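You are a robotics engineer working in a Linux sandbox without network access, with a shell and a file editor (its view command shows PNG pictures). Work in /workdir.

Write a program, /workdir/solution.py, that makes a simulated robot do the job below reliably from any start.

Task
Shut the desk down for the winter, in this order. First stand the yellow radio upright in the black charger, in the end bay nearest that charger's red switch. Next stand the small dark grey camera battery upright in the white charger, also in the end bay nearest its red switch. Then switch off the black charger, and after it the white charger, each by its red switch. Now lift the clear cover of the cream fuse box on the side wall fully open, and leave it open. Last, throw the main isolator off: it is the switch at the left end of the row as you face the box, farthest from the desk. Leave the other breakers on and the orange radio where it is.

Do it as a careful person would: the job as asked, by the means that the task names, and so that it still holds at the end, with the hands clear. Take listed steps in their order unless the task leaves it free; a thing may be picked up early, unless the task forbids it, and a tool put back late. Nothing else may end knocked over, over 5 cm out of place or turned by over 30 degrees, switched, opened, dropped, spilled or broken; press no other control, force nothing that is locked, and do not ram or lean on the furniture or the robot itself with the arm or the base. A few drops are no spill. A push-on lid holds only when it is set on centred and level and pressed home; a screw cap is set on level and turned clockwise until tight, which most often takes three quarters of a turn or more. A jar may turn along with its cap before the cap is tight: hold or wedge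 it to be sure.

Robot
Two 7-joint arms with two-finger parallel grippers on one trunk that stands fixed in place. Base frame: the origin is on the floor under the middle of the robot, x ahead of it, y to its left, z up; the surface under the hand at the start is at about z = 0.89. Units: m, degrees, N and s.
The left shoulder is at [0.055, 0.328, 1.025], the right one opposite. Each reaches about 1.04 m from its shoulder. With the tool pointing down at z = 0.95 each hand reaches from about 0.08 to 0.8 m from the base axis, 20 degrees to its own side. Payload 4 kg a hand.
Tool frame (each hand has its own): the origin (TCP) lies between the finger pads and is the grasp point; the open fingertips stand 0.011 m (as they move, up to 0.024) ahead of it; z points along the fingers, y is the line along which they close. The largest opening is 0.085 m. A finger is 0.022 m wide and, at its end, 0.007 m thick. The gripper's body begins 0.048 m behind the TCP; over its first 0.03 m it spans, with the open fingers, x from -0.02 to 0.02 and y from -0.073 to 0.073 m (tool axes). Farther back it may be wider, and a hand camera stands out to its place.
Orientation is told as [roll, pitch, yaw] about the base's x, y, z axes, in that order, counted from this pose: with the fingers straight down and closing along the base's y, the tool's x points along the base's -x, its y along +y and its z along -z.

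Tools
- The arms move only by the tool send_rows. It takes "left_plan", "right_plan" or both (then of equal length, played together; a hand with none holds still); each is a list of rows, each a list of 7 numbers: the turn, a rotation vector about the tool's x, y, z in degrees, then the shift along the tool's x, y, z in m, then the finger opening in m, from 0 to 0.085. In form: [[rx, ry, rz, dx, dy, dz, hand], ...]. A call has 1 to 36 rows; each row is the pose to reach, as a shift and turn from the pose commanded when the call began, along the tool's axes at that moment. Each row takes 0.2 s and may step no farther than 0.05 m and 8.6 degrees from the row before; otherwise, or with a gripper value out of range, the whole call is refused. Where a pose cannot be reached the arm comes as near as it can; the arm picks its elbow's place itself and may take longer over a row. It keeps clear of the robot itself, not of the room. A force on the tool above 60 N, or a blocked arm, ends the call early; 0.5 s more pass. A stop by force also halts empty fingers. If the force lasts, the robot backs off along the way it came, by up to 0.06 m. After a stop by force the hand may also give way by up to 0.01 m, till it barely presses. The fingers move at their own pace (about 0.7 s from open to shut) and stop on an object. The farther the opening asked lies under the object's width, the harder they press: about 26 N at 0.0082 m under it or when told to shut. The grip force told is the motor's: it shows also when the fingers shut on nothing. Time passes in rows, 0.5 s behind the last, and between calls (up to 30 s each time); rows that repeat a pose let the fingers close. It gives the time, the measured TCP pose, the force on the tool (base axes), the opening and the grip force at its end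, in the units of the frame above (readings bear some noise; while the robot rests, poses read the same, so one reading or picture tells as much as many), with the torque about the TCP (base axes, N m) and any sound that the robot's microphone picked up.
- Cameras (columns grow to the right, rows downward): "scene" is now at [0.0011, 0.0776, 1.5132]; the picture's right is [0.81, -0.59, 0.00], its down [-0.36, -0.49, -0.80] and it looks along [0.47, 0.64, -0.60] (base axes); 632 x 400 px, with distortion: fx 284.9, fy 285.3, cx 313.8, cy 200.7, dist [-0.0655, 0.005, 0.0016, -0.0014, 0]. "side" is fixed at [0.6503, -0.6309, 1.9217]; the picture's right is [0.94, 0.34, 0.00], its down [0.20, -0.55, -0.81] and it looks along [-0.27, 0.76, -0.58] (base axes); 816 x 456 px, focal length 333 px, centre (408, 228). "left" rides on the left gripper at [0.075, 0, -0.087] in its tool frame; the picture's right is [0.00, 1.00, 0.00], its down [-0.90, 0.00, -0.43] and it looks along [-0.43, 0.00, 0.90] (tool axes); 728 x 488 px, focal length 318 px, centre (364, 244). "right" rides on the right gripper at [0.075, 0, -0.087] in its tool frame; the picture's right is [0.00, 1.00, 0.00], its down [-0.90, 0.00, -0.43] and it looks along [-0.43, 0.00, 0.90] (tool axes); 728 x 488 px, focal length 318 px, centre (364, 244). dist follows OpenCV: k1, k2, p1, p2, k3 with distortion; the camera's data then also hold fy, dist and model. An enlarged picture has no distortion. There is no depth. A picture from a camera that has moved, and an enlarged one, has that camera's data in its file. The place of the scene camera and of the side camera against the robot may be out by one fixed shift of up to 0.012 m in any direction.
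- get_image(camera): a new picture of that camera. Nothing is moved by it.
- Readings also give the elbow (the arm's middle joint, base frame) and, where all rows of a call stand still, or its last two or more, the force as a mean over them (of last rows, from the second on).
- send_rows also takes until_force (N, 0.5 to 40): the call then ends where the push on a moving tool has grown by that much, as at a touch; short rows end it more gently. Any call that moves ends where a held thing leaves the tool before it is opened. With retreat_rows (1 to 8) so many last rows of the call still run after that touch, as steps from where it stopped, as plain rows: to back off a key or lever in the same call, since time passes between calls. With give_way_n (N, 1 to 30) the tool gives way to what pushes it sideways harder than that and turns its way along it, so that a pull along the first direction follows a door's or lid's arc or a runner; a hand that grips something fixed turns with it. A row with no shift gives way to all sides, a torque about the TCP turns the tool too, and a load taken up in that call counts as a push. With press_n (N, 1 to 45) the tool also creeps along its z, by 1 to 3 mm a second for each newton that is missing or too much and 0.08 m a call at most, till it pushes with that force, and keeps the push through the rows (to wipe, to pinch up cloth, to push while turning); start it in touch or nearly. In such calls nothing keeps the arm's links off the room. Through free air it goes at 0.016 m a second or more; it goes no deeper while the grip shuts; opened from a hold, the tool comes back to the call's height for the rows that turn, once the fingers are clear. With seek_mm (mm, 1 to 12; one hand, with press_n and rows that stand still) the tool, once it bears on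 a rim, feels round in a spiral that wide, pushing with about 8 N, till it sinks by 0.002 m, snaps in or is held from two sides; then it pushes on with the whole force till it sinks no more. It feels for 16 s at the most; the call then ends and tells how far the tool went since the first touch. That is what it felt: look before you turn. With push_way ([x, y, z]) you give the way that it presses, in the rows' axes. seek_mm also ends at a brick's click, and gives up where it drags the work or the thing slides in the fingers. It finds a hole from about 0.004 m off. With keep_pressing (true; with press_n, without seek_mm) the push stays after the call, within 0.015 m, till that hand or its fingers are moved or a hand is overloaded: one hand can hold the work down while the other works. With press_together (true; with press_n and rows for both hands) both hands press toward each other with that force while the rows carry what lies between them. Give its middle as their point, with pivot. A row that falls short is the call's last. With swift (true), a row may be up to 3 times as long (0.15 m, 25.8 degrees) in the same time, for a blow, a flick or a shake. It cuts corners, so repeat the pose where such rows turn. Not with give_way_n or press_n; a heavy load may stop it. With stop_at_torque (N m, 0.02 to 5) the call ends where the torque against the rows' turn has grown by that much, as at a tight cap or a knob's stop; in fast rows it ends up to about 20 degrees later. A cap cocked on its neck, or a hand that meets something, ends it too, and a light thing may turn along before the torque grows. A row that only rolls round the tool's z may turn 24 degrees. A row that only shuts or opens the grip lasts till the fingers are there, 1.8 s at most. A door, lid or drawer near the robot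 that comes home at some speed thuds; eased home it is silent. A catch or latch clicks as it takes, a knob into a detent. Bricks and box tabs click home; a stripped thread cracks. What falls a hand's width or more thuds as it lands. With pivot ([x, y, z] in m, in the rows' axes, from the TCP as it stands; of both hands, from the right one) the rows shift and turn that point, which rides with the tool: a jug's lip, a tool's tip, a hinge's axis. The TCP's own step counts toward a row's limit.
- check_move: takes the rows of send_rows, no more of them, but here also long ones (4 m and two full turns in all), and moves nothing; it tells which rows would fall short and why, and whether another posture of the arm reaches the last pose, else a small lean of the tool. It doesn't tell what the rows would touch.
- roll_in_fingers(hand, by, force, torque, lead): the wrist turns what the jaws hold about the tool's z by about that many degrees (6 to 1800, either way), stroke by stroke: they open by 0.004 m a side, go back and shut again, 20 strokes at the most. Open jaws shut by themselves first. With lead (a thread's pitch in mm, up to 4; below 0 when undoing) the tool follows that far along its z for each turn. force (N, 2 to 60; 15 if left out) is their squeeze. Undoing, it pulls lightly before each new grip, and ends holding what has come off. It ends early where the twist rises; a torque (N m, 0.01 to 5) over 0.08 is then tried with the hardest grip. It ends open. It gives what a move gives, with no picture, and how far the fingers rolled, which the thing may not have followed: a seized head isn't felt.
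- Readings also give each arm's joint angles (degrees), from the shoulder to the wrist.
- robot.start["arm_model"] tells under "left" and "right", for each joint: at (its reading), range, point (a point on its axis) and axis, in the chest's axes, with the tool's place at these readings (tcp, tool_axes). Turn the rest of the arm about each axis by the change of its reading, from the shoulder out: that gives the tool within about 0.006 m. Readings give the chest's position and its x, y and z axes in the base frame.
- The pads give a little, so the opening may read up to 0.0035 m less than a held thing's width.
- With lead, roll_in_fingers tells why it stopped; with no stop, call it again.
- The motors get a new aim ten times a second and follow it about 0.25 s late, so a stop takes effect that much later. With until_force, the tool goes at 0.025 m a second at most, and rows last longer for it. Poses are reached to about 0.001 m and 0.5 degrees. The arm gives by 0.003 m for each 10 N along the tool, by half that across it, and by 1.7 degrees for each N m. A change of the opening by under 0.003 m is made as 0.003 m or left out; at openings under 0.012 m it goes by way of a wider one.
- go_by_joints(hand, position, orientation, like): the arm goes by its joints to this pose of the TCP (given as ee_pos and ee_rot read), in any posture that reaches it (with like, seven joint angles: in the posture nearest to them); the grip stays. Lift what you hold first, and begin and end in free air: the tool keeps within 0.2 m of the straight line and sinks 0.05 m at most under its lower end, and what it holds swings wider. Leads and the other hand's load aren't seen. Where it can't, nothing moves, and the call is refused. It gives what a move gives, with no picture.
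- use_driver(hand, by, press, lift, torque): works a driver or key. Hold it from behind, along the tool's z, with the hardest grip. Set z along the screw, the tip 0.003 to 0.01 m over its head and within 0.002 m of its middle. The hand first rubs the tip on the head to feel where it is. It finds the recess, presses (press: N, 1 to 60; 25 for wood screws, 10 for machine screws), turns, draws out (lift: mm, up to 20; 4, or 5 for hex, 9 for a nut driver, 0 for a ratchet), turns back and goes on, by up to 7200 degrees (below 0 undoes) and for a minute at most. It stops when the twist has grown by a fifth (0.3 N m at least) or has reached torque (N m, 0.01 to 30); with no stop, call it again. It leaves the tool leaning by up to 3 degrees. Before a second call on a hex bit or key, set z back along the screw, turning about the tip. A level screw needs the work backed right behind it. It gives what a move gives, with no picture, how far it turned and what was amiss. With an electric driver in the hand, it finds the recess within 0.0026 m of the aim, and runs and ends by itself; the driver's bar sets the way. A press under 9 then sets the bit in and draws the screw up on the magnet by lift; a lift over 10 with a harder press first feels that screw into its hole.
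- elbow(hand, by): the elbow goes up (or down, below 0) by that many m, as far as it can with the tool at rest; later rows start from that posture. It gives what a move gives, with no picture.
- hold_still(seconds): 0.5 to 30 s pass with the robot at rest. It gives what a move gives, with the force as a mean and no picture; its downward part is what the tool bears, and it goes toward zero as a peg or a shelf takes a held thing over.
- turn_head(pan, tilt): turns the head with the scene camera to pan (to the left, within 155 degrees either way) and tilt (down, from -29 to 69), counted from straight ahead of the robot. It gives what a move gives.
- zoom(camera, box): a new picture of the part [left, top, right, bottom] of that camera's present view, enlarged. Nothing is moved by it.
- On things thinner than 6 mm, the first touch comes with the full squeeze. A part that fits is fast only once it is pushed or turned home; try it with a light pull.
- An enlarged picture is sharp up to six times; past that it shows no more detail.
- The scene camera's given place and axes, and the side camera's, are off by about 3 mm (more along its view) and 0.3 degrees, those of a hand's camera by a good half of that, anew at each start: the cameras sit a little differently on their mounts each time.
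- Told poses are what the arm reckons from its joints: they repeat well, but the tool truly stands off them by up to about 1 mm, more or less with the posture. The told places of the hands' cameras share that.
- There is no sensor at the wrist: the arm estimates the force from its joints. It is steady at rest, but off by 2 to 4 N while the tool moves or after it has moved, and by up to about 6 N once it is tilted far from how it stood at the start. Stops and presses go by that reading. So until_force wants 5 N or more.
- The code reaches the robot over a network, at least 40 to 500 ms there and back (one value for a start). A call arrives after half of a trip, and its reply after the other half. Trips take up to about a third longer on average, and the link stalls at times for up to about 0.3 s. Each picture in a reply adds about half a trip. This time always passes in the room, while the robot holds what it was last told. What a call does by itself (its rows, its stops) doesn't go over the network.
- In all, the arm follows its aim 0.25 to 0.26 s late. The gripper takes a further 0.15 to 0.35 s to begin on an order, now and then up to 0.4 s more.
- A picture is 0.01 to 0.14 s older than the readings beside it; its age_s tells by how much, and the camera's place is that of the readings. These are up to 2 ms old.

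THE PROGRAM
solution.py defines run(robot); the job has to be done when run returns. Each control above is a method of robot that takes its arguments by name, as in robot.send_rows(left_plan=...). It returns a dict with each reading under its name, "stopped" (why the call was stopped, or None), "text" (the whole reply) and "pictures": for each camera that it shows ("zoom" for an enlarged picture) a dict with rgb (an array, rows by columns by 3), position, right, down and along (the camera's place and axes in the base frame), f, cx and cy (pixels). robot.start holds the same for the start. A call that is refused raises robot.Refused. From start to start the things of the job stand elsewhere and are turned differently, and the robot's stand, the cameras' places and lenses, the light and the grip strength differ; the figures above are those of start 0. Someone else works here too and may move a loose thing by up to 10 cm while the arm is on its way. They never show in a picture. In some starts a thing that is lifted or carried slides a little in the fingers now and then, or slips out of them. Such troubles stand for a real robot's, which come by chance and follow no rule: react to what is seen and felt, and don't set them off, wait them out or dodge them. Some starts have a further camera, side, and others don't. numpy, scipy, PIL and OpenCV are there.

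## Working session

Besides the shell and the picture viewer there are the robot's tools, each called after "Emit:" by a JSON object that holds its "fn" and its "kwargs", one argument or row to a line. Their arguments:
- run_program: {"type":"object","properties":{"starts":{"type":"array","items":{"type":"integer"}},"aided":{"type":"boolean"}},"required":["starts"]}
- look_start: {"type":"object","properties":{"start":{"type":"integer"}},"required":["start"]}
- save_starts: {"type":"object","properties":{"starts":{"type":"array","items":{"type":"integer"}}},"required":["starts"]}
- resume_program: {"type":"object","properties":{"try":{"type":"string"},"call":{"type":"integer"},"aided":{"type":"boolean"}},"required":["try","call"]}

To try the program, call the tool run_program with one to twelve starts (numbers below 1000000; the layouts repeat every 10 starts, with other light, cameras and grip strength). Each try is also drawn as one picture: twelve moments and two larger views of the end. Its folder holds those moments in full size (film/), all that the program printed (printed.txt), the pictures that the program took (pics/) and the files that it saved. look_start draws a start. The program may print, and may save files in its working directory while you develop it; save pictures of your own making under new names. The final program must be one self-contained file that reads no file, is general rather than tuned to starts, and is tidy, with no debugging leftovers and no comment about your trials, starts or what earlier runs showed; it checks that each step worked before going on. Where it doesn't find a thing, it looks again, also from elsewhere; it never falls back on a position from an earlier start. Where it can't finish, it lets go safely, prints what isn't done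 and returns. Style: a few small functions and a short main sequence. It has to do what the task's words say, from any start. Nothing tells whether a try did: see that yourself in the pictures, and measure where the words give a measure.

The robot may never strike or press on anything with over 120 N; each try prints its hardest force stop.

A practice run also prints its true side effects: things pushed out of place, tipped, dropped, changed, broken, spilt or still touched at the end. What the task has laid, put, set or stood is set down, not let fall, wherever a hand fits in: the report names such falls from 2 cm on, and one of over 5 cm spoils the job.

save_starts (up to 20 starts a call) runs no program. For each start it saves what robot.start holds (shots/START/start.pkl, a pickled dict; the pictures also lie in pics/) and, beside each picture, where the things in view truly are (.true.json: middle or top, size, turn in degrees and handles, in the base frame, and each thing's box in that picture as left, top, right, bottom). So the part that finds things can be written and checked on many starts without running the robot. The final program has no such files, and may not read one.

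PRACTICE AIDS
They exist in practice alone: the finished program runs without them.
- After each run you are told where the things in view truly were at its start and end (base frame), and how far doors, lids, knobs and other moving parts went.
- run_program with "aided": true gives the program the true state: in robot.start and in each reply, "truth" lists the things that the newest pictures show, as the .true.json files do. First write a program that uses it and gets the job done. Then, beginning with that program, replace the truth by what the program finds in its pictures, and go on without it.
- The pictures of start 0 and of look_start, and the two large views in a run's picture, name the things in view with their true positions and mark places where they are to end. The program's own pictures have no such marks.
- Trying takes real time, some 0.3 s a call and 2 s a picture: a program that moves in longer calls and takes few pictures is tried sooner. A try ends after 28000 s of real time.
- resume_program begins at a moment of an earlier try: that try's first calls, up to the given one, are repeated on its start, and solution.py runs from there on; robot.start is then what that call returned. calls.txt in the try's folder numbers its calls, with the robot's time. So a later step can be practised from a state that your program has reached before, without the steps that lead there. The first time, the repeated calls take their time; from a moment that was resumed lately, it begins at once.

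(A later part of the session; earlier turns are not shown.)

View /workdir/v/a.png

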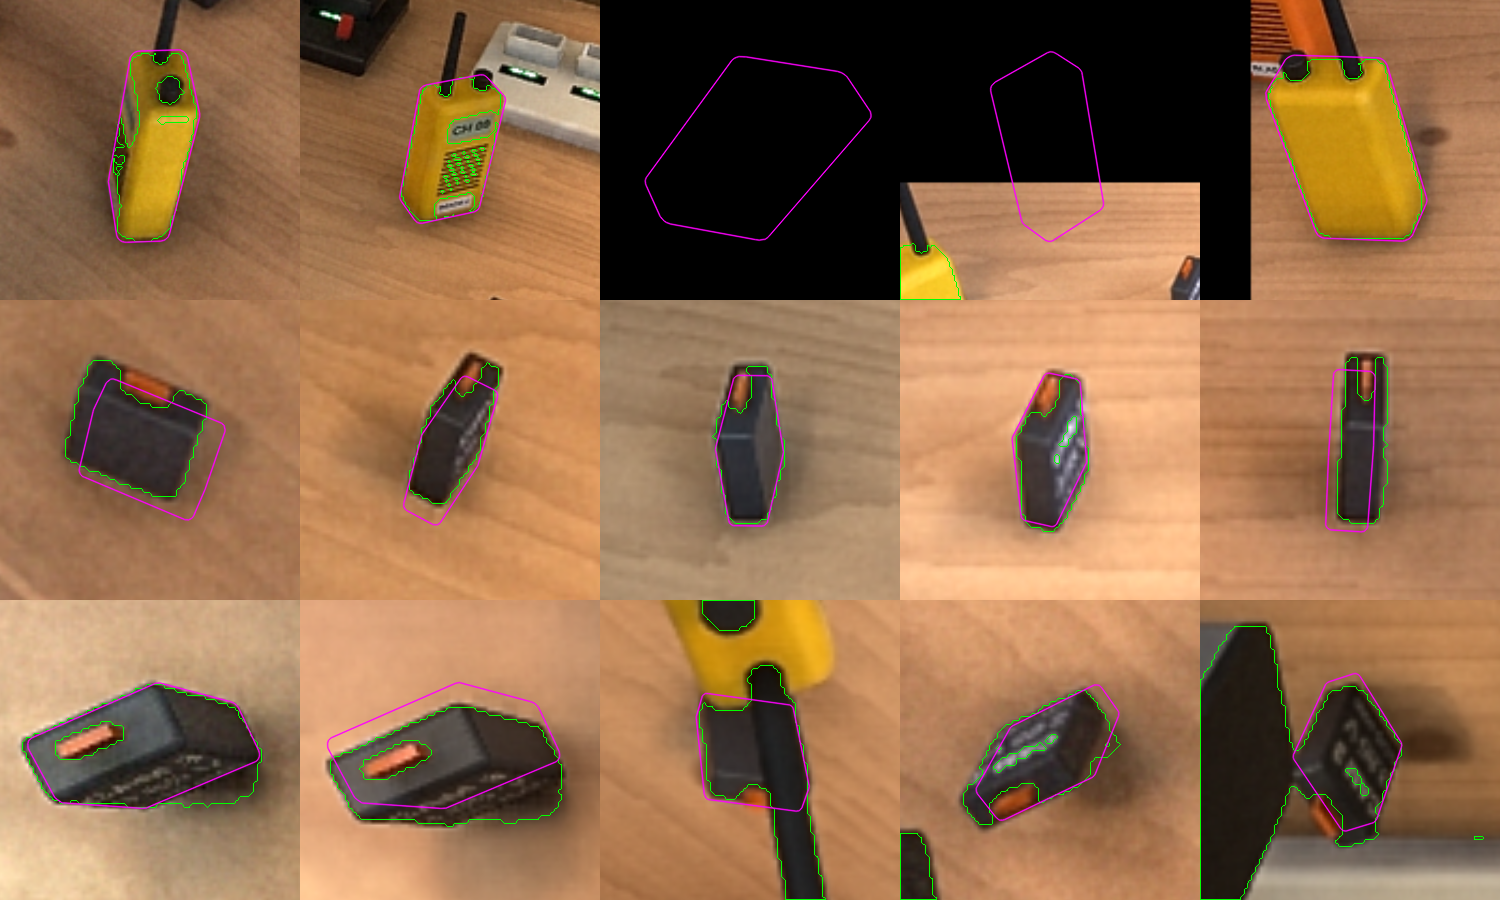

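```bash
cd /workdir; ls; ls src dev; cat build.sh; cat src/1_geometry.py src/2_view.py
```

```text
build.sh
dev
mont.py
pics
runs
shots
solution.py
src
src_old
start0
summ.py
v
dev:
base.py
col.py
expl.py
kin.py
led.py
m1.py
m2.py
off.py
t1.py
t2.py
t3.py
t4.py
t5.py
t6.py
tri.py

src:
1_geometry.py
2_view.py
3_arm.py
4_things.py
debug.py
t_gbj.py
t_phys.py
t_survey.py
t_tog.py
#!/bin/bash
cd /workdir/src; cat [0-9]_*.py "$@" > ../solution.py
"""Shut the desk down: dock the radio and the battery, switch both chargers off,
open the fuse box and throw its main isolator.

Poses are 4x4 matrices in the base frame; lengths are in m, angles in degrees (joints in rad).
"""
from collections import namedtuple
from dataclasses import dataclass
from itertools import product

import cv2
import numpy as np
from scipy.optimize import least_squares
from scipy.spatial.transform import Rotation

DESK = 0.89


class Trouble(Exception):
    """A step did not work."""


# ---------------------------------------------------------------- geometry

def shift(x=0.0, y=0.0, z=0.0):
    pose = np.eye(4)
    pose[:3, 3] = x, y, z
    return pose


def turn(axes, *angles):
    pose = np.eye(4)
    pose[:3, :3] = Rotation.from_euler(axes, [angles], degrees=True).as_matrix()[0]
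    return pose


def aim(azimuth, tilt):
    """Fingers swung from straight down by tilt towards azimuth; the camera hangs below them."""
    return turn("yz", 180 - tilt, azimuth)


def bearing(way):
    return np.degrees(np.arctan2(way[1], way[0]))


def place(pose, points):
    """Points given in a pose's frame (or in each of many poses' frames), in the outer frame."""
    origin = pose[..., :3, 3] if np.ndim(points) == 1 else pose[..., None, :3, 3]
    return np.asarray(points) @ pose[..., :3, :3].swapaxes(-1, -2) + origin


def difference(a, b):
    """The turn (rotation vector) and the shift from pose a to pose b along a's axes, as a row of six."""
    step = np.linalg.inv(a) @ b
    spin = Rotation.from_matrix(step[..., :3, :3].reshape(-1, 3, 3)).as_rotvec(degrees=True)
    return np.concatenate([spin.reshape(*step.shape[:-2], 3), step[..., :3, 3]], -1)


def moved(pose, rows):
    """The pose after such a row (or after each of many)."""
    step = np.zeros((*rows.shape[:-1], 4, 4)) + np.eye(4)
    spin = Rotation.from_rotvec(rows[..., :3].reshape(-1, 3), degrees=True)
    step[..., :3, :3], step[..., :3, 3] = spin.as_matrix().reshape(*rows.shape[:-1], 3, 3), rows[..., 3:]
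    return pose @ step


def apart(a, b):
    """The angle and the distance between two poses."""
    return np.linalg.norm(difference(a, b).reshape(2, 3), axis=1)


def through(poses, steps):
    """Poses at even steps along the straight lines that join the given ones, the first left out."""
    poses = np.asarray(poses)
    starts, ends = poses[..., :-1, None, :, :], poses[..., 1:, None, :, :]
    path = moved(starts, difference(starts, ends) * np.linspace(0, 1, steps + 1)[1:, None])
    return path.reshape(*poses.shape[:-3], -1, 4, 4)


def box(pose, xs, ys, zs):
    """A box given by its spans in a pose's frame, as (middle pose, half sizes)."""
    low, high = np.transpose([xs, ys, zs])
    return pose @ shift(*(low + high) / 2), (high - low) / 2


def gap(centres, radii, boxes):
    """The least distance from each set of balls to the boxes."""
    points = centres.reshape(-1, 3).T
    least = np.ones(points.shape[1])
    for pose, half in boxes:
        out = (np.abs(pose[:3, :3].T @ (points - pose[:3, 3:])) - half[:, None]).clip(0)
        least = np.minimum(least, np.einsum("ij,ij->j", out, out))
    return (np.sqrt(least).reshape(centres.shape[:-1]) - radii).min(-1)


# ---------------------------------------------------------------- pictures

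Blob = namedtuple("Blob", "pixels middle whole")


class View:
    """One picture: its colours, and where its pixels look."""

    def __init__(self, picture):
        self.rgb = picture["rgb"].astype(np.float32) / 255
        self.hue, self.saturation, self.value = cv2.split(
            cv2.cvtColor(cv2.GaussianBlur(self.rgb, (0, 0), 0.7), cv2.COLOR_RGB2HSV))
        self.pose = shift(*picture["position"])
        self.pose[:3, :3] = np.transpose([picture[axis] for axis in ("right", "down", "along")])
        self.origin, self.size = self.pose[:3, 3], np.array(self.rgb.shape[1::-1])
        self.focus, self.centre = picture["f"], np.array([picture["cx"], picture["cy"]]) - 0.5

    def zoom(self, robot, camera, middle=None, share=1.0):
        """A new picture of this camera: the part around a pixel that spans a share of its view."""
        half = self.size * np.clip(share, 0.17, 1) / 2
        middle = np.clip(self.size / 2 if middle is None else middle, half, self.size - half)
        reply = robot.zoom(camera=camera, box=np.r_[middle - half, middle + half].round().astype(int).tolist())
        LOG.append((camera, reply))  #D
        return View(reply["pictures"]["zoom"])

    def pixels(self, points):
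        seen = place(np.linalg.inv(self.pose), points)
        return self.centre + self.focus * seen[..., :2] / np.maximum(seen[..., 2:], 1e-3)

    def rays(self, pixels):
        rays = np.insert((pixels - self.centre) / self.focus, 2, 1, axis=-1) @ self.pose[:3, :3].T
        return rays / np.linalg.norm(rays, axis=-1, keepdims=True)

    def meet(self, pixels, point, normal=(0, 0, 1)):
        """Where the pixels' rays meet the plane through a point."""
        rays = self.rays(pixels)
        return self.origin + rays * (np.dot(point - self.origin, normal) / (rays @ normal))[..., None]

    def at(self, image, points):
        """An image's values where the points show; zero outside it."""
        u, v = self.pixels(np.reshape(points, (1, -1, 3))).astype(np.float32).transpose(2, 0, 1)
        return cv2.remap(image.astype(np.float32), u, v, cv2.INTER_LINEAR)[0]

    def blobs(self, mask, least):
        """The mask's patches of at least so many pixels, gaps closed, the largest first."""
        mask = cv2.morphologyEx(mask.astype(np.uint8), cv2.MORPH_CLOSE, np.ones((3, 3)))
        _, labels, stats, middles = cv2.connectedComponentsWithStats(mask)
        found = []
        for k in 1 + np.argsort(-stats[1:, 4])[:60]:
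            if stats[k, 4] >= least:
                pixels = np.argwhere(labels == k)[:, ::-1]
                found.append(Blob(pixels, middles[k], pixels.min() > 0 and (pixels < self.size - 1).all()))
        return found

    def tangents(self, blob):
        """Outward normals of planes through the camera that touch a blob all round."""
        angles = np.linspace(0, 2 * np.pi, 48, endpoint=False)
        ways = np.c_[np.cos(angles), np.sin(angles)]
        reach = ((blob.pixels - self.centre) @ ways.T).max(0) + 0.9
        normals = np.c_[ways, -reach / self.focus] @ self.pose[:3, :3].T
        return normals / np.linalg.norm(normals, axis=1, keepdims=True)

    def hued(self, low, high, saturation):
        return ((self.hue - low) % 360 < high - low) & (self.saturation > saturation) & (self.value > 0.1)

    def yellow(self):
        return self.hued(32, 65, 0.72)

    def orange(self):
        return self.hued(13, 30, 0.74)

    def wood(self):
        return self.hued(15, 38, 0.25) & (self.saturation < 0.72)

    def dark_grey(self):
        """Much darker and less coloured than the wood nearby."""
        wood, chroma = self.wood().astype(np.float32), self.value * self.saturation
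        weight, value, colour = (cv2.blur(wood * part, (91, 91)) + 0.02 * (wood * part).mean()
                                 for part in (1, self.value, chroma))
        return (self.value * weight < 0.66 * value) & (chroma * weight < 0.5 * colour)

    def lamps(self):
        red, green, blue = cv2.split(self.rgb)
        return (green > 0.55) & (green - red > 0.07) & (green - blue > 0.05)


def settle(pose, frame, spreads, errors):
    """The pose moved, within about the spreads along a frame's axes, to where its errors are least."""
    rest = np.linalg.inv(frame) @ pose
    free = np.diag(spreads)[np.nonzero(spreads)]
    fit = least_squares(lambda x: np.r_[errors(moved(frame, x @ free) @ rest), x], np.zeros(len(free)),
                        loss="soft_l1", max_nfev=25)
    return moved(frame, fit.x @ free) @ rest


def crossing(origins, rays):
    """The point nearest to the rays, and by how much the worst one misses it."""
    across = np.eye(3) - np.einsum("ni,nj->nij", rays, rays)
    point = np.linalg.solve(across.sum(0), np.einsum("nij,nj->i", across, origins))
    return point, np.linalg.norm(np.cross(point - origins, rays), axis=1).max()
```

```bash
cd /workdir; cat src/3_arm.py
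```

```text
# ---------------------------------------------------------------- the arms

RANDOM = np.random.default_rng(0)
LINK_RADII = np.array([0.055, 0.055, 0.055, 0.078, 0.055, 0.055, 0.055, 0.068])
Option = namedtuple("Option", "cost poses note")


def tip(opening):
    """How far the fingertips stand ahead of the TCP."""
    return np.sqrt(0.057 ** 2 - (opening / 2 - 0.005) ** 2) - 0.033


def hand_balls(opening):
    """Rows of x, y, z and radius that wrap the gripper, its camera and the wrist."""
    y, z = opening / 2, tip(opening)
    half = [(x, y + 0.004, z - back, 0.005) for x in (-0.0075, 0.0075) for back in (0.0035, 0.016, 0.03)]
    half += [(x, y + 0.014, z - 0.046, 0.014) for x in (-0.008, 0.008)]
    half += [(0, 0.03 + y * 0.6, -0.04, 0.022), (0, 0.046 + y * 0.25, -0.062, 0.024),
             (0, 0.02, -0.075, 0.028), (0.057, 0.03, -0.152, 0.026)]
    middle = [(0, 0, -back, 0.044) for back in (0.105, 0.14, 0.18, 0.22)]
    middle += [(0, 0, -0.265, 0.052), (0.085, 0, -0.097, 0.025), (0.055, 0, -0.105, 0.018)]
    return np.array(half + [(x, -y, z, r) for x, y, z, r in half] + middle)


def swept_gap(poses, balls, boxes):
    """How near balls that ride on the tool come to the boxes on the way through the poses."""
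    return gap(place(through([poses[0], *poses], 12), balls[:, :3]), balls[:, 3], boxes).min()


def detours(start, goals, spread):
    """For each goal, a way to it by two random poses; some ways turn the long way round."""
    ways = through(np.stack([np.broadcast_to(start, goals.shape), goals], 1), 3)
    vias = (len(goals), 2)
    scatter = RANDOM.normal(size=(len(goals), 1, 6)) + 0.5 * RANDOM.normal(size=(*vias, 6))
    scatter *= spread * RANDOM.random((len(goals), 1, 1)) * [30, 30, 50, 0.12, 0.12, 0.12]
    scatter[..., 2] += np.outer(RANDOM.choice([0, 0, 0, 0, -1, 1], len(goals)), [120, 240])
    ways[:, :2, :3, :3] = (moved(np.eye(4), scatter) @ ways[:, :2])[..., :3, :3]
    ways[:, :2, :3, 3] += scatter[..., 3:]
    return ways


class Arm:
    """One arm's kinematics (for many postures at once) and its moves."""

    def __init__(self, robot, readings, hand):
        self.robot, self.readings, self.hand, self.opening = robot, readings, hand, 0.085
        model = readings["arm_model"][hand]
        chest = shift(*readings["chest position"])
        chest[:3, :3] = np.transpose(readings["chest axes"])
        self.zero = np.radians(model["at"])
        self.low, self.high = np.radians(model["range"]).T
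        self.points = place(chest, model["point"])
        self.axes = np.array([chest[:3, :3] @ axis / np.linalg.norm(axis) for axis in model["axis"]])
        self.tool = chest @ shift(*model["tcp"])
        self.tool[:3, :3] = chest[:3, :3] @ np.transpose(model["tool_axes"])
        self.lens = View(readings["pictures"][hand])
        self.eye = np.linalg.inv(self.pose) @ self.lens.pose

    def read(self, name):
        return self.readings[f"{self.hand}_{name}"]

    @property
    def posture(self):
        return np.radians(self.read("joint angles"))

    @property
    def pose(self):
        return shift(*self.read("ee_pos")) @ turn("xyz", *self.read("ee_rot")) @ aim(0, 0)

    def forward(self, q):
        """Tool poses, joint points and joint axes."""
        chain, points, axes = np.tile(np.eye(4), (len(q), 1, 1)), [], []
        for point, axis, angle in zip(self.points, self.axes, (q - self.zero).T):
            points.append(place(chain, point))
            axes.append(chain[:, :3, :3] @ axis)
            chain[:, :3, :3] = chain[:, :3, :3] @ Rotation.from_rotvec(np.outer(angle, axis)).as_matrix()
            chain[:, :3, 3] = points[-1] - chain[:, :3, :3] @ point
        return chain @ self.tool, np.stack(points, 1), np.stack(axes, 1)

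    def track(self, q, goals):
        """The least joint moves from q to near goals, as the arm makes them, and by how much they miss."""
        for _ in range(3):
            tools, points, axes = self.forward(q)
            spin = Rotation.from_matrix(goals[:, :3, :3] @ tools[:, :3, :3].swapaxes(1, 2)).as_rotvec()
            miss = np.c_[goals[:, :3, 3] - tools[:, :3, 3], 0.3 * spin]
            rates = np.concatenate([np.cross(axes, tools[:, None, :3, 3] - points), 0.3 * axes], 2)
            step = rates @ np.linalg.solve(rates.swapaxes(1, 2) @ rates + 1e-4 * np.eye(6), miss[..., None])
            q = q + step[..., 0]
        return q, np.linalg.norm(miss, axis=1)

    def spans(self, poses):
        """Whether the arm is long enough for all these tool poses."""
        return np.linalg.norm(place(np.array(poses), [0, 0, -0.3095]) - self.points[1], axis=1).max() < 0.73

    def balls(self, q):
        """Centres of the balls that wrap the links, and of those that wrap the hand."""
        tools, points, _ = self.forward(q)
        shoulder, elbow, wrist = points[:, 1], points[:, 3], points[:, 5]
        links = [shoulder + (elbow - shoulder) * k for k in (0.4, 0.6, 0.8, 1)]
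        links += [elbow + (wrist - elbow) * k for k in (0.25, 0.5, 0.75, 1)]
        return np.stack(links, 1), place(tools, hand_balls(self.opening)[:, :3])

    def margins(self, q, boxes, hand_boxes):
        """How far the joints are from their stops, and the arm from the boxes and from itself."""
        links, hand = self.balls(q)
        radii = hand_balls(self.opening)[:, 3]
        own = (np.linalg.norm(hand[:, :, None] - links[:, None, :3], axis=-1) - radii[:, None] - 0.06).min((1, 2))
        room = np.min([own, gap(links, LINK_RADII, boxes), gap(hand, radii, hand_boxes)], 0)
        return np.minimum(q - self.low, self.high - q).min(1), room

    def follow(self, q, cost, paths, boxes, hand_boxes):
        """The postures at the paths' ends, and the cost of getting there: infinite where it cannot be done."""
        q, cost, worst = q.copy(), cost.copy(), np.zeros(len(q))
        alive = np.flatnonzero(cost < np.inf)
        slack_now, room_now = self.margins(self.posture[None], boxes, hand_boxes)
        for count, goals in enumerate(paths.swapaxes(0, 1)):
            if not len(alive):
                break
            after, miss = self.track(q[alive], goals[alive])
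            slack, room = self.margins(after, boxes, hand_boxes)
            swing = np.abs(after - q[alive])
            good = (miss < 0.002) & (swing.max(1) < 0.5) & (slack > min(0.09, slack_now[0] + 0.01 * (count - 1)))
            good &= room > min(0.012, room_now[0] + 0.002 * (count - 1))
            strain = 2 * np.exp(-slack.clip(0) / 0.12) + 2 * np.exp(-room.clip(0) / 0.02) + swing.max(1)
            worst[alive] = np.maximum(worst[alive], strain)
            cost[alive] += np.where(good, 0.06 * swing.sum(1) + 0.02 * strain, np.inf)
            q[alive] = after
            alive = alive[good]
        return q, cost + worst

    def send(self, poses, pace=0.025, **limits):
        """Move through the poses along straight lines; tells why it stopped early, if it did."""
        path = [self.pose]
        for pose in poses:
            angle, distance = apart(path[-1], pose)
            path += list(through([path[-1], pose], 1 + int(max(distance / pace, angle / 5))))
        for first in range(0, len(path) - 1, 36):
            rows = difference(path[first], np.array(path[first + 1:first + 37])).tolist()
            plan = {f"{self.hand}_plan": [row + [self.opening] for row in rows]}
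            self.readings.update(self.robot.send_rows(**plan, **limits))
            if self.readings["stopped"]:
                break
        return self.readings["stopped"]

    def move(self, *poses, **limits):
        """Move through the poses and make sure of having arrived."""
        stopped = self.send(poses, **limits)
        angle, distance = apart(self.pose, poses[-1])
        if stopped or distance > 0.008 or angle > 3:
            raise Trouble(stopped or f"the {self.hand} hand fell {distance:.3f} m short")

    def grip(self, opening):
        """Set the fingers and tell how far apart they come to rest."""
        if abs(opening - self.opening) > 0.001:
            self.opening = float(opening)
            self.readings.update(self.robot.send_rows(**{f"{self.hand}_plan": [[0] * 6 + [self.opening]] * 6}))
        return self.read("gripper_width")

    def view(self, point=None, size=None):
        """The hand camera's picture: all of it, or a part of about that size around a point."""
        if point is None:
            return self.lens.zoom(self.robot, self.hand)
        seen = place(np.linalg.inv(self.pose @ self.eye), point)
        middle = self.lens.pixels(place(self.lens.pose, seen))
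        return self.lens.zoom(self.robot, self.hand, middle, size * self.lens.focus / seen[2] / self.lens.size[1])

    def gaze(self, point, distance, attitude):
        """The tool pose with that attitude from which the camera has the point in sight, clear of the fingers."""
        return shift(*point) @ attitude @ shift(0.3 * distance, 0, -0.95 * distance) @ shift(*-self.eye[:3, 3])


class Cell:
    """The robot with both its arms, and the boxes around what they must not touch."""

    def __init__(self, robot):
        self.robot, self.readings = robot, dict(robot.start)
        self.arms = [Arm(robot, self.readings, hand) for hand in ("left", "right")]
        self.lens = View(self.readings["pictures"]["scene"])
        base = np.eye(4)
        self.body = [box(base, (-0.1, -0.01), (-0.045, 0.045), (0, 1.5)),
                     box(base, (-0.17, 0.06), (-0.115, 0.115), (1.44, 1.7))]
        self.body += [box(shift(*arm.points[0]), (-0.05, 0.05), (-0.05, 0.05), (-0.5, 0.18)) for arm in self.arms]
        self.solids = {"desk": [box(base, (-2, 2), (-2, 2), (0, DESK))],
                       "room": [box(base, (0.15, 2), (-2, 2), (0, DESK + 0.2)), box(base, (0.62, 2), (-2, 2), (0, 3)),
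                                box(base, (-2, 2), (0.8, 2), (0, 3)), box(base, (-2, 2), (-2, -0.8), (0, 3))]}

    def view(self, pan, tilt):
        """The enlarged middle of what the head sees in that direction."""
        self.readings.update(self.robot.turn_head(pan=float(pan), tilt=float(tilt)))
        return self.lens.zoom(self.robot, "scene", share=0.5)

    def boxes(self, *left_out):
        return [one for name, some in self.solids.items() if name not in left_out for one in some]

    def rest_of_robot(self, arm):
        other = self.arms[arm is self.arms[0]]
        links, hand = other.balls(other.posture[None])
        return self.body + [(shift(*centre), np.full(3, 0.07)) for centre in (*links[0], *hand[0, [0, 12, -3, -5, -7]])]

    def choose(self, options, arms, avoid=()):
        """The best option that an arm can get to and go through: (arm, way there, posture there, option)."""
        options, best = sorted(options, key=lambda option: option.cost), (np.inf,)
        for effort, spread in enumerate((0.5, 1, 1.5, 2, 2, 2.5, 2, 2.5)):
            for arm in arms:
                near = [option for option in options if arm.spans(option.poses)][:12 + 6 * effort]
                if not near:
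                    continue
                which = np.arange(600) % len(near)
                poses = np.array([option.poses for option in near])
                ways = detours(arm.pose, poses[which, 0], spread)
                robot = self.rest_of_robot(arm)
                boxes = robot + self.boxes()
                q, cost = np.tile(arm.posture, (600, 1)), np.array([option.cost for option in near], float)[which]
                q, cost = arm.follow(q, cost, through(np.insert(ways, 0, arm.pose, 1), 10), boxes, boxes)
                paths = through(np.insert(poses, 0, poses[:, 0], 1), 9)[which, 8:]
                cost = arm.follow(q, cost, paths, boxes + list(avoid), robot)[1]
                k = cost.argmin()
                if cost[k] < best[0]:
                    best = (cost[k], arm, ways[k], q[k], near[which[k]])
            if best[0] < 3 + 1.5 * effort:
                break
        if len(best) == 1:
            raise Trouble("out of reach")
        print(f"   plan {best[1].hand} effort {effort} cost {best[0]:.1f} own {best[4].cost:.1f} of {len(options)}")  #D
        return best[1:]

    def begin(self, options, opening, arms=None, avoid=()):
        """Choose among the options and take that arm to the first pose: (arm, option)."""
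        for _ in range(3):
            arm, way, posture, option = self.choose(options, arms or self.arms, avoid)
            arm.grip(opening)
            arm.move(*way)
            print("   off by", np.degrees(arm.posture - posture).round(), np.degrees(arm.posture).round())  #D
            if np.abs(arm.posture - posture).max() < 0.25:
                break
        return arm, option

    def rest(self, arm):
        """Take an arm aside, out of the head's sight of the desk."""
        side = np.sign(arm.points[1, 1])
        spot = shift(0.12, 0.6 * side, 1.2)
        if apart(arm.pose, spot)[1] > 0.05:
            options = [Option(0, [spot @ aim(azimuth, 0)], None) for azimuth in range(0, 360, 45)]
            self.begin(options, arm.opening, [arm], [box(np.eye(4), (0.27, 1), (-0.45, 0.45), (1, 2))])
```

```bash
cd /workdir; cat src/4_things.py; cat src/debug.py; cat dev/off.py dev/t5.py
```

```text
# ---------------------------------------------------------------- the things

@dataclass(eq=False)
class Thing:
    """A loose box with rounded edges. Its frame is at the middle of its foot: x across its thickness, z up."""
    name: str
    colour: callable
    size: tuple         # thickness, width and height of the body
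    rounding: float
    cap: tuple          # the same for what stands on top of it: the aerial, or the tab
    cap_colour: callable
    holds: tuple = ()   # tilts of the fingers, how far their tips go past its axis, and how far below its top
    pose: np.ndarray = None

    def corners(self, inset=0.0):
        x, y, z = self.size
        return np.array(list(product((inset - x / 2, x / 2 - inset), (inset - y / 2, y / 2 - inset), (inset, z - inset))))

    def middle(self, pose=None):
        return place(self.pose if pose is None else pose, [0, 0, self.size[2] / 2])

    def solids(self, spare=0.004):
        (x, y, z), (cap_x, cap_y, cap_z) = self.size, self.cap
        return [box(self.pose, (-a / 2 - spare, a / 2 + spare), (-b / 2 - spare, b / 2 + spare), (0, c + spare))
                for a, b, c in ((x, y, z), (cap_x, cap_y, z + cap_z))]

    def fit(self, view, normals, pose, frame, spreads):
        """The pose near the given one in which the body touches the planes, and by how much it misses them."""
        corners = self.corners(self.rounding)

        def misses(trial):
            return ((place(trial, corners) - view.origin) @ normals.T).max(0) + self.rounding

        pose = settle(pose, frame, spreads, lambda trial: misses(trial) / 0.001)
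        return pose, np.abs(misses(pose)).mean()

    def capped(self, view, pose):
        """How much of the cap's colour shows where the cap is in that pose."""
        spots = [[(0, y, self.size[2] + z) for z in self.cap[2] * np.linspace(0.3, 0.8, 6)]
                 for y in self.cap[1] * np.linspace(-0.4, 0.4, 5)]
        return view.at(self.cap_colour(view), place(pose, spots)).reshape(5, 6).mean(1).max()

    def resting(self, view, blob):
        """The poses on the desk, standing or lying, that fit a blob: (mismatch, pose)."""
        x, y, z = self.size
        for attitude, level in ((np.eye(4), z / 2), (turn("y", 90), x / 2), (turn("x", 90), y / 2)):
            frame = shift(*view.meet(blob.middle, [0, 0, DESK + level]))
            for azimuth in (0, 60, 120):
                guess = frame @ turn("z", azimuth) @ attitude @ shift(z=-z / 2)
                pose, miss = self.fit(view, view.tangents(blob), guess, frame, [0, 0, 60, 0.05, 0.05, 0])
                if level != z / 2:
                    flipped = pose @ shift(z=z) @ np.linalg.inv(attitude) @ turn("z", 180) @ attitude
                    pose = max(pose, flipped, key=lambda trial: self.capped(view, trial))
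                yield miss * (1 if level == z / 2 else 1.3), pose

    def find(self, view):
        """Look for it on the desk."""
        fits, wood = [], view.wood()
        x, y, z = self.size
        for blob in view.blobs(self.colour(view), 60):
            scale = np.linalg.norm(view.meet(blob.middle, [0, 0, DESK + x]) - view.origin) / view.focus
            area = cv2.contourArea(cv2.convexHull(blob.pixels)) * scale ** 2
            ring = view.meet(blob.middle, [0, 0, DESK]) + [(z * np.cos(a), z * np.sin(a), 0) for a in range(19)]
            if blob.whole and 0.7 * x * y < area < 3 * y * z and view.at(wood, ring).mean() > 0.3:
                fits += self.resting(view, blob)
        miss, pose = min(fits, key=lambda fit: fit[0], default=(1, None))
        if fits: print(f"   {self.name}: miss {miss * 1000:.2f}", tell(pose), [round(m * 1000, 1) for m, _ in fits][:18])  #D
        if miss < 0.03 * y:
            self.pose = pose
        return miss < 0.03 * y

    def refit(self, view, pose, frame, spreads, end):
        """Its pose, measured near the given one by the sides and one end (1 top, -1 foot); None if it is not there."""
        outline = cv2.convexHull(view.pixels(place(pose, self.corners(-0.006))).astype(np.int32))
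        mask = cv2.fillConvexPoly(np.zeros(view.value.shape, np.uint8), outline, 1) & self.colour(view)
        for blob in view.blobs(mask, 500)[:1]:
            normals = view.tangents(blob)
            pose, miss = self.fit(view, normals[end * normals @ pose[:3, 2] > 0], pose, frame, spreads)
            print(f"   refit {self.name}: miss {miss * 1000:.2f}")  #D
            return pose if miss < 0.0006 else None


@dataclass(eq=False)
class Charger:
    """Its frame is on the floor of the end bay by the switch: x to the back, y along the row of bays."""
    name: str
    pitch: float
    rim: float          # the height of the bays' collars
    depth: float        # their outer size from front to back
    pivot: tuple        # of the switch
    pose: np.ndarray = None
    FLOOR = DESK + 0.025

    def lamps(self):
        return np.array([(-0.0315, k * self.pitch, -0.0025) for k in range(4)])

    def solids(self):
        """The body, the collars and the switch."""
        ys, (x, y, _) = (self.pivot[1] - 0.032, 3 * self.pitch - self.pivot[1] + 0.032), self.pivot
        return [box(self.pose, (-0.086, 0.046), ys, (-0.025, -0.003)),
                box(self.pose, (-self.depth / 2, self.depth / 2), (-0.42 * self.pitch, 3.42 * self.pitch), (0, self.rim)),
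                box(self.pose, (x - 0.016, x + 0.016), (y - 0.008, y + 0.008), (0, 0.021))]

    def lean(self, view, pose):
        """How far behind its pivot the middle of the red switch stands; None if it is not in sight."""
        middle = place(pose, self.pivot) + [0, 0, 0.013]
        for blob in view.blobs(view.hued(-15, 11, 0.55), 12):
            offset = (view.meet(blob.middle, middle) - middle) @ pose[:3, :3]
            if np.linalg.norm(offset) < 0.015:
                return offset[0]

    def find(self, view):
        """Look for a row of lamps at this charger's pitch with the red switch by its first."""
        level = [0, 0, self.FLOOR + self.lamps()[0, 2]]
        mask = cv2.dilate(view.lamps().astype(np.uint8), np.ones((5, 5)))
        spots = np.array([view.meet(blob.middle, level) for blob in view.blobs(mask, 1)])
        for a, b, k in product(spots, spots, range(3)):
            if abs(np.linalg.norm(b - a) / self.pitch - 1) < 0.13:
                pose = shift(*a) @ turn("z", bearing(b - a) - 90) @ shift(*-self.lamps()[k])
                pose = self.measure(view, pose, 3)
                if pose is not None and self.lean(view, pose) is not None:
                    self.pose = pose
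                    return True
        return False

    def measure(self, view, pose, least):
        """Its pose, measured near the given one by the lamps that show whole; None if too few do."""
        spots = view.meet(np.argwhere(view.lamps())[:, ::-1], place(pose, self.lamps()[0]))
        spots, lamps, pixels = place(np.linalg.inv(pose), spots), [], []
        for lamp in self.lamps():
            near = spots[np.linalg.norm(spots - lamp, axis=1) < 0.5 * self.pitch]
            if len(near) and 0.016 < np.ptp(near[:, 1]) < 0.028 and np.ptp(near[:, 0]) < 0.016:
                middle = [near[:, 0].mean(), (near[:, 1].min() + near[:, 1].max()) / 2, lamp[2]]
                lamps.append(lamp)
                pixels.append(view.pixels(place(pose, middle)))
        if len(lamps) >= least:
            def errors(trial):
                return (view.pixels(place(trial, lamps)) - pixels).ravel() / 0.4

            pose = settle(pose, pose, [0, 0, 10, 0.05, 0.05, 0.002], errors)
            print(f"   {self.name}: {len(lamps)} lamps, err {np.abs(errors(pose)).max():.1f}", tell(pose))  #D
            return pose if np.abs(errors(pose)).max() < 6 else None


def loose_things():
    radio = dict(size=(0.034, 0.056, 0.115), rounding=0.006, cap=(0.012, 0.042, 0.069), cap_colour=View.dark_grey)
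    return (Thing("yellow radio", View.yellow, holds=((45, 52, 60, 70), (0.006,), 0.036), **radio),
            Thing("orange radio", View.orange, **radio),
            Thing("battery", View.dark_grey, (0.013, 0.034, 0.038), 0.002, (0.002, 0.012, 0.004),
                  lambda view: view.hued(8, 30, 0.66), holds=((25, 35, 45, 58), (0.004, -0.001), 0.01)))


def chargers():
    return (Charger("black charger", 0.085, 0.020, 0.049, (-0.064, -0.023, -0.003)),
            Charger("white charger", 0.062, 0.017, 0.028, (-0.064, -0.011, -0.003)))


LOG = []
def tell(pose):
    return f"[{pose[0,3]:.4f} {pose[1,3]:.4f} {pose[2,3]:.4f}] yaw {bearing(pose[:3,1]):.1f} tilt {np.degrees(np.arccos(pose[2,2].clip(-1,1))):.1f}"
import pickle,sys,glob,json,numpy as np
for _f in sorted(glob.glob('/workdir/src/[0-9]_*.py'))+['/workdir/src/debug.py']: exec(compile(open(_f).read(),_f,'exec'))
np.set_printoptions(precision=4,suppress=True,linewidth=200)
class Fake:
    def __init__(s,n): s.start=pickle.load(open(f'/workdir/shots/{n}/start.pkl','rb'))
I=np.eye(4)
def pic(path):
    path=path.replace('.png',''); p=json.load(open(path+'.json')); p['rgb']=cv2.imread(path+'.png')[:,:,::-1].copy(); return View(p)
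def truth(n):
    T={}
    for f in glob.glob(f'/workdir/shots/{n%10}/pics/*.true.json')+glob.glob(f'/workdir/shots/{n%10+10}/pics/*.true.json'):
        for t in json.load(open(f))['things']:
            L=T.setdefault(t['name'],[])
            if not any(np.allclose(t.get('centre',t.get('top')),u.get('centre',u.get('top')),atol=.01) for u in L): L.append(t)
    return T
def overlay(v,th,pose,mask=None,k=4,r=40,out=300):
    c=v.pixels(th.middle(pose)); im=(v.rgb[:,:,::-1]*255).astype(np.uint8).copy(); k=out/(2*r)
    M=np.array([[k,0,out/2-k*c[0]],[0,k,out/2-k*c[1]]]); a=cv2.warpAffine(np.clip(im*1.5,0,255).astype(np.uint8),M,(out,out),flags=cv2.INTER_LINEAR)
    if mask is not None:
        m=cv2.warpAffine(mask.astype(np.uint8)*255,M,(out,out),flags=cv2.INTER_LINEAR)>127
        cv2.drawContours(a,cv2.findContours(m.astype(np.uint8),cv2.RETR_LIST,cv2.CHAIN_APPROX_NONE)[0],-1,(0,255,0),1)
    S=np.random.default_rng(0).normal(size=(200,3)); S/=np.linalg.norm(S,axis=1,keepdims=True)
    P=v.pixels(place(pose,(th.corners(th.rounding)[:,None]+S*th.rounding).reshape(-1,3)))@M[:,:2].T+M[:,2]
    cv2.polylines(a,[cv2.convexHull((P*8).astype(np.int32))],True,(255,0,255),1,cv2.LINE_AA,3); return a
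def sheet(ims,cols,name='/workdir/v/a.png'):
    ims=list(ims)+[np.zeros_like(ims[0])]*(-len(ims)%cols); cv2.imwrite(name,np.vstack([np.hstack(ims[i:i+cols]) for i in range(0,len(ims),cols)]))
def true_pose(t): return shift(t['centre'][0],t['centre'][1],t['foot_top_z'][0])@turn('z',t['yaw']-90)
exec(open('/workdir/dev/off.py').read())
import time,io,contextlib
for n in range(30,40):
    T=truth(n); things=loose_things()+chargers(); print('==',n)
    for f in sorted(glob.glob(f'/workdir/runs/011_start{n}/pics/*_zoom.png'))[:4]:
        v=pic(f); line=''
        for th,name in zip(things,('beach radio','beach radio','camera battery','radio charger slot four','camera battery charger slot four')):
            buf=io.StringIO()
            with contextlib.redirect_stdout(buf): ok=th.find(v)
            if ok:
                t=min(T[name],key=lambda t:np.linalg.norm(np.array(t.get('centre',t.get('top')))[:2]-th.pose[:2,3])); d=(th.pose[:2,3]-np.array(t.get('centre',t.get('top')))[:2])*1000
                line+=f" | {th.name[:3]} {d[0]:.0f},{d[1]:.0f} y{(bearing(th.pose[:3,1])-t['yaw']+90)%180-90:.0f}{' LIE' if th.pose[2,2]<.5 else ''}"
                if 'miss' in buf.getvalue(): line+=' m'+buf.getvalue().split()[len(th.name.split())+1]
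            elif 'miss' in buf.getvalue(): line+=f" | ({th.name[:3]} m{buf.getvalue().split()[len(th.name.split())+1]})"
        print(line)
```

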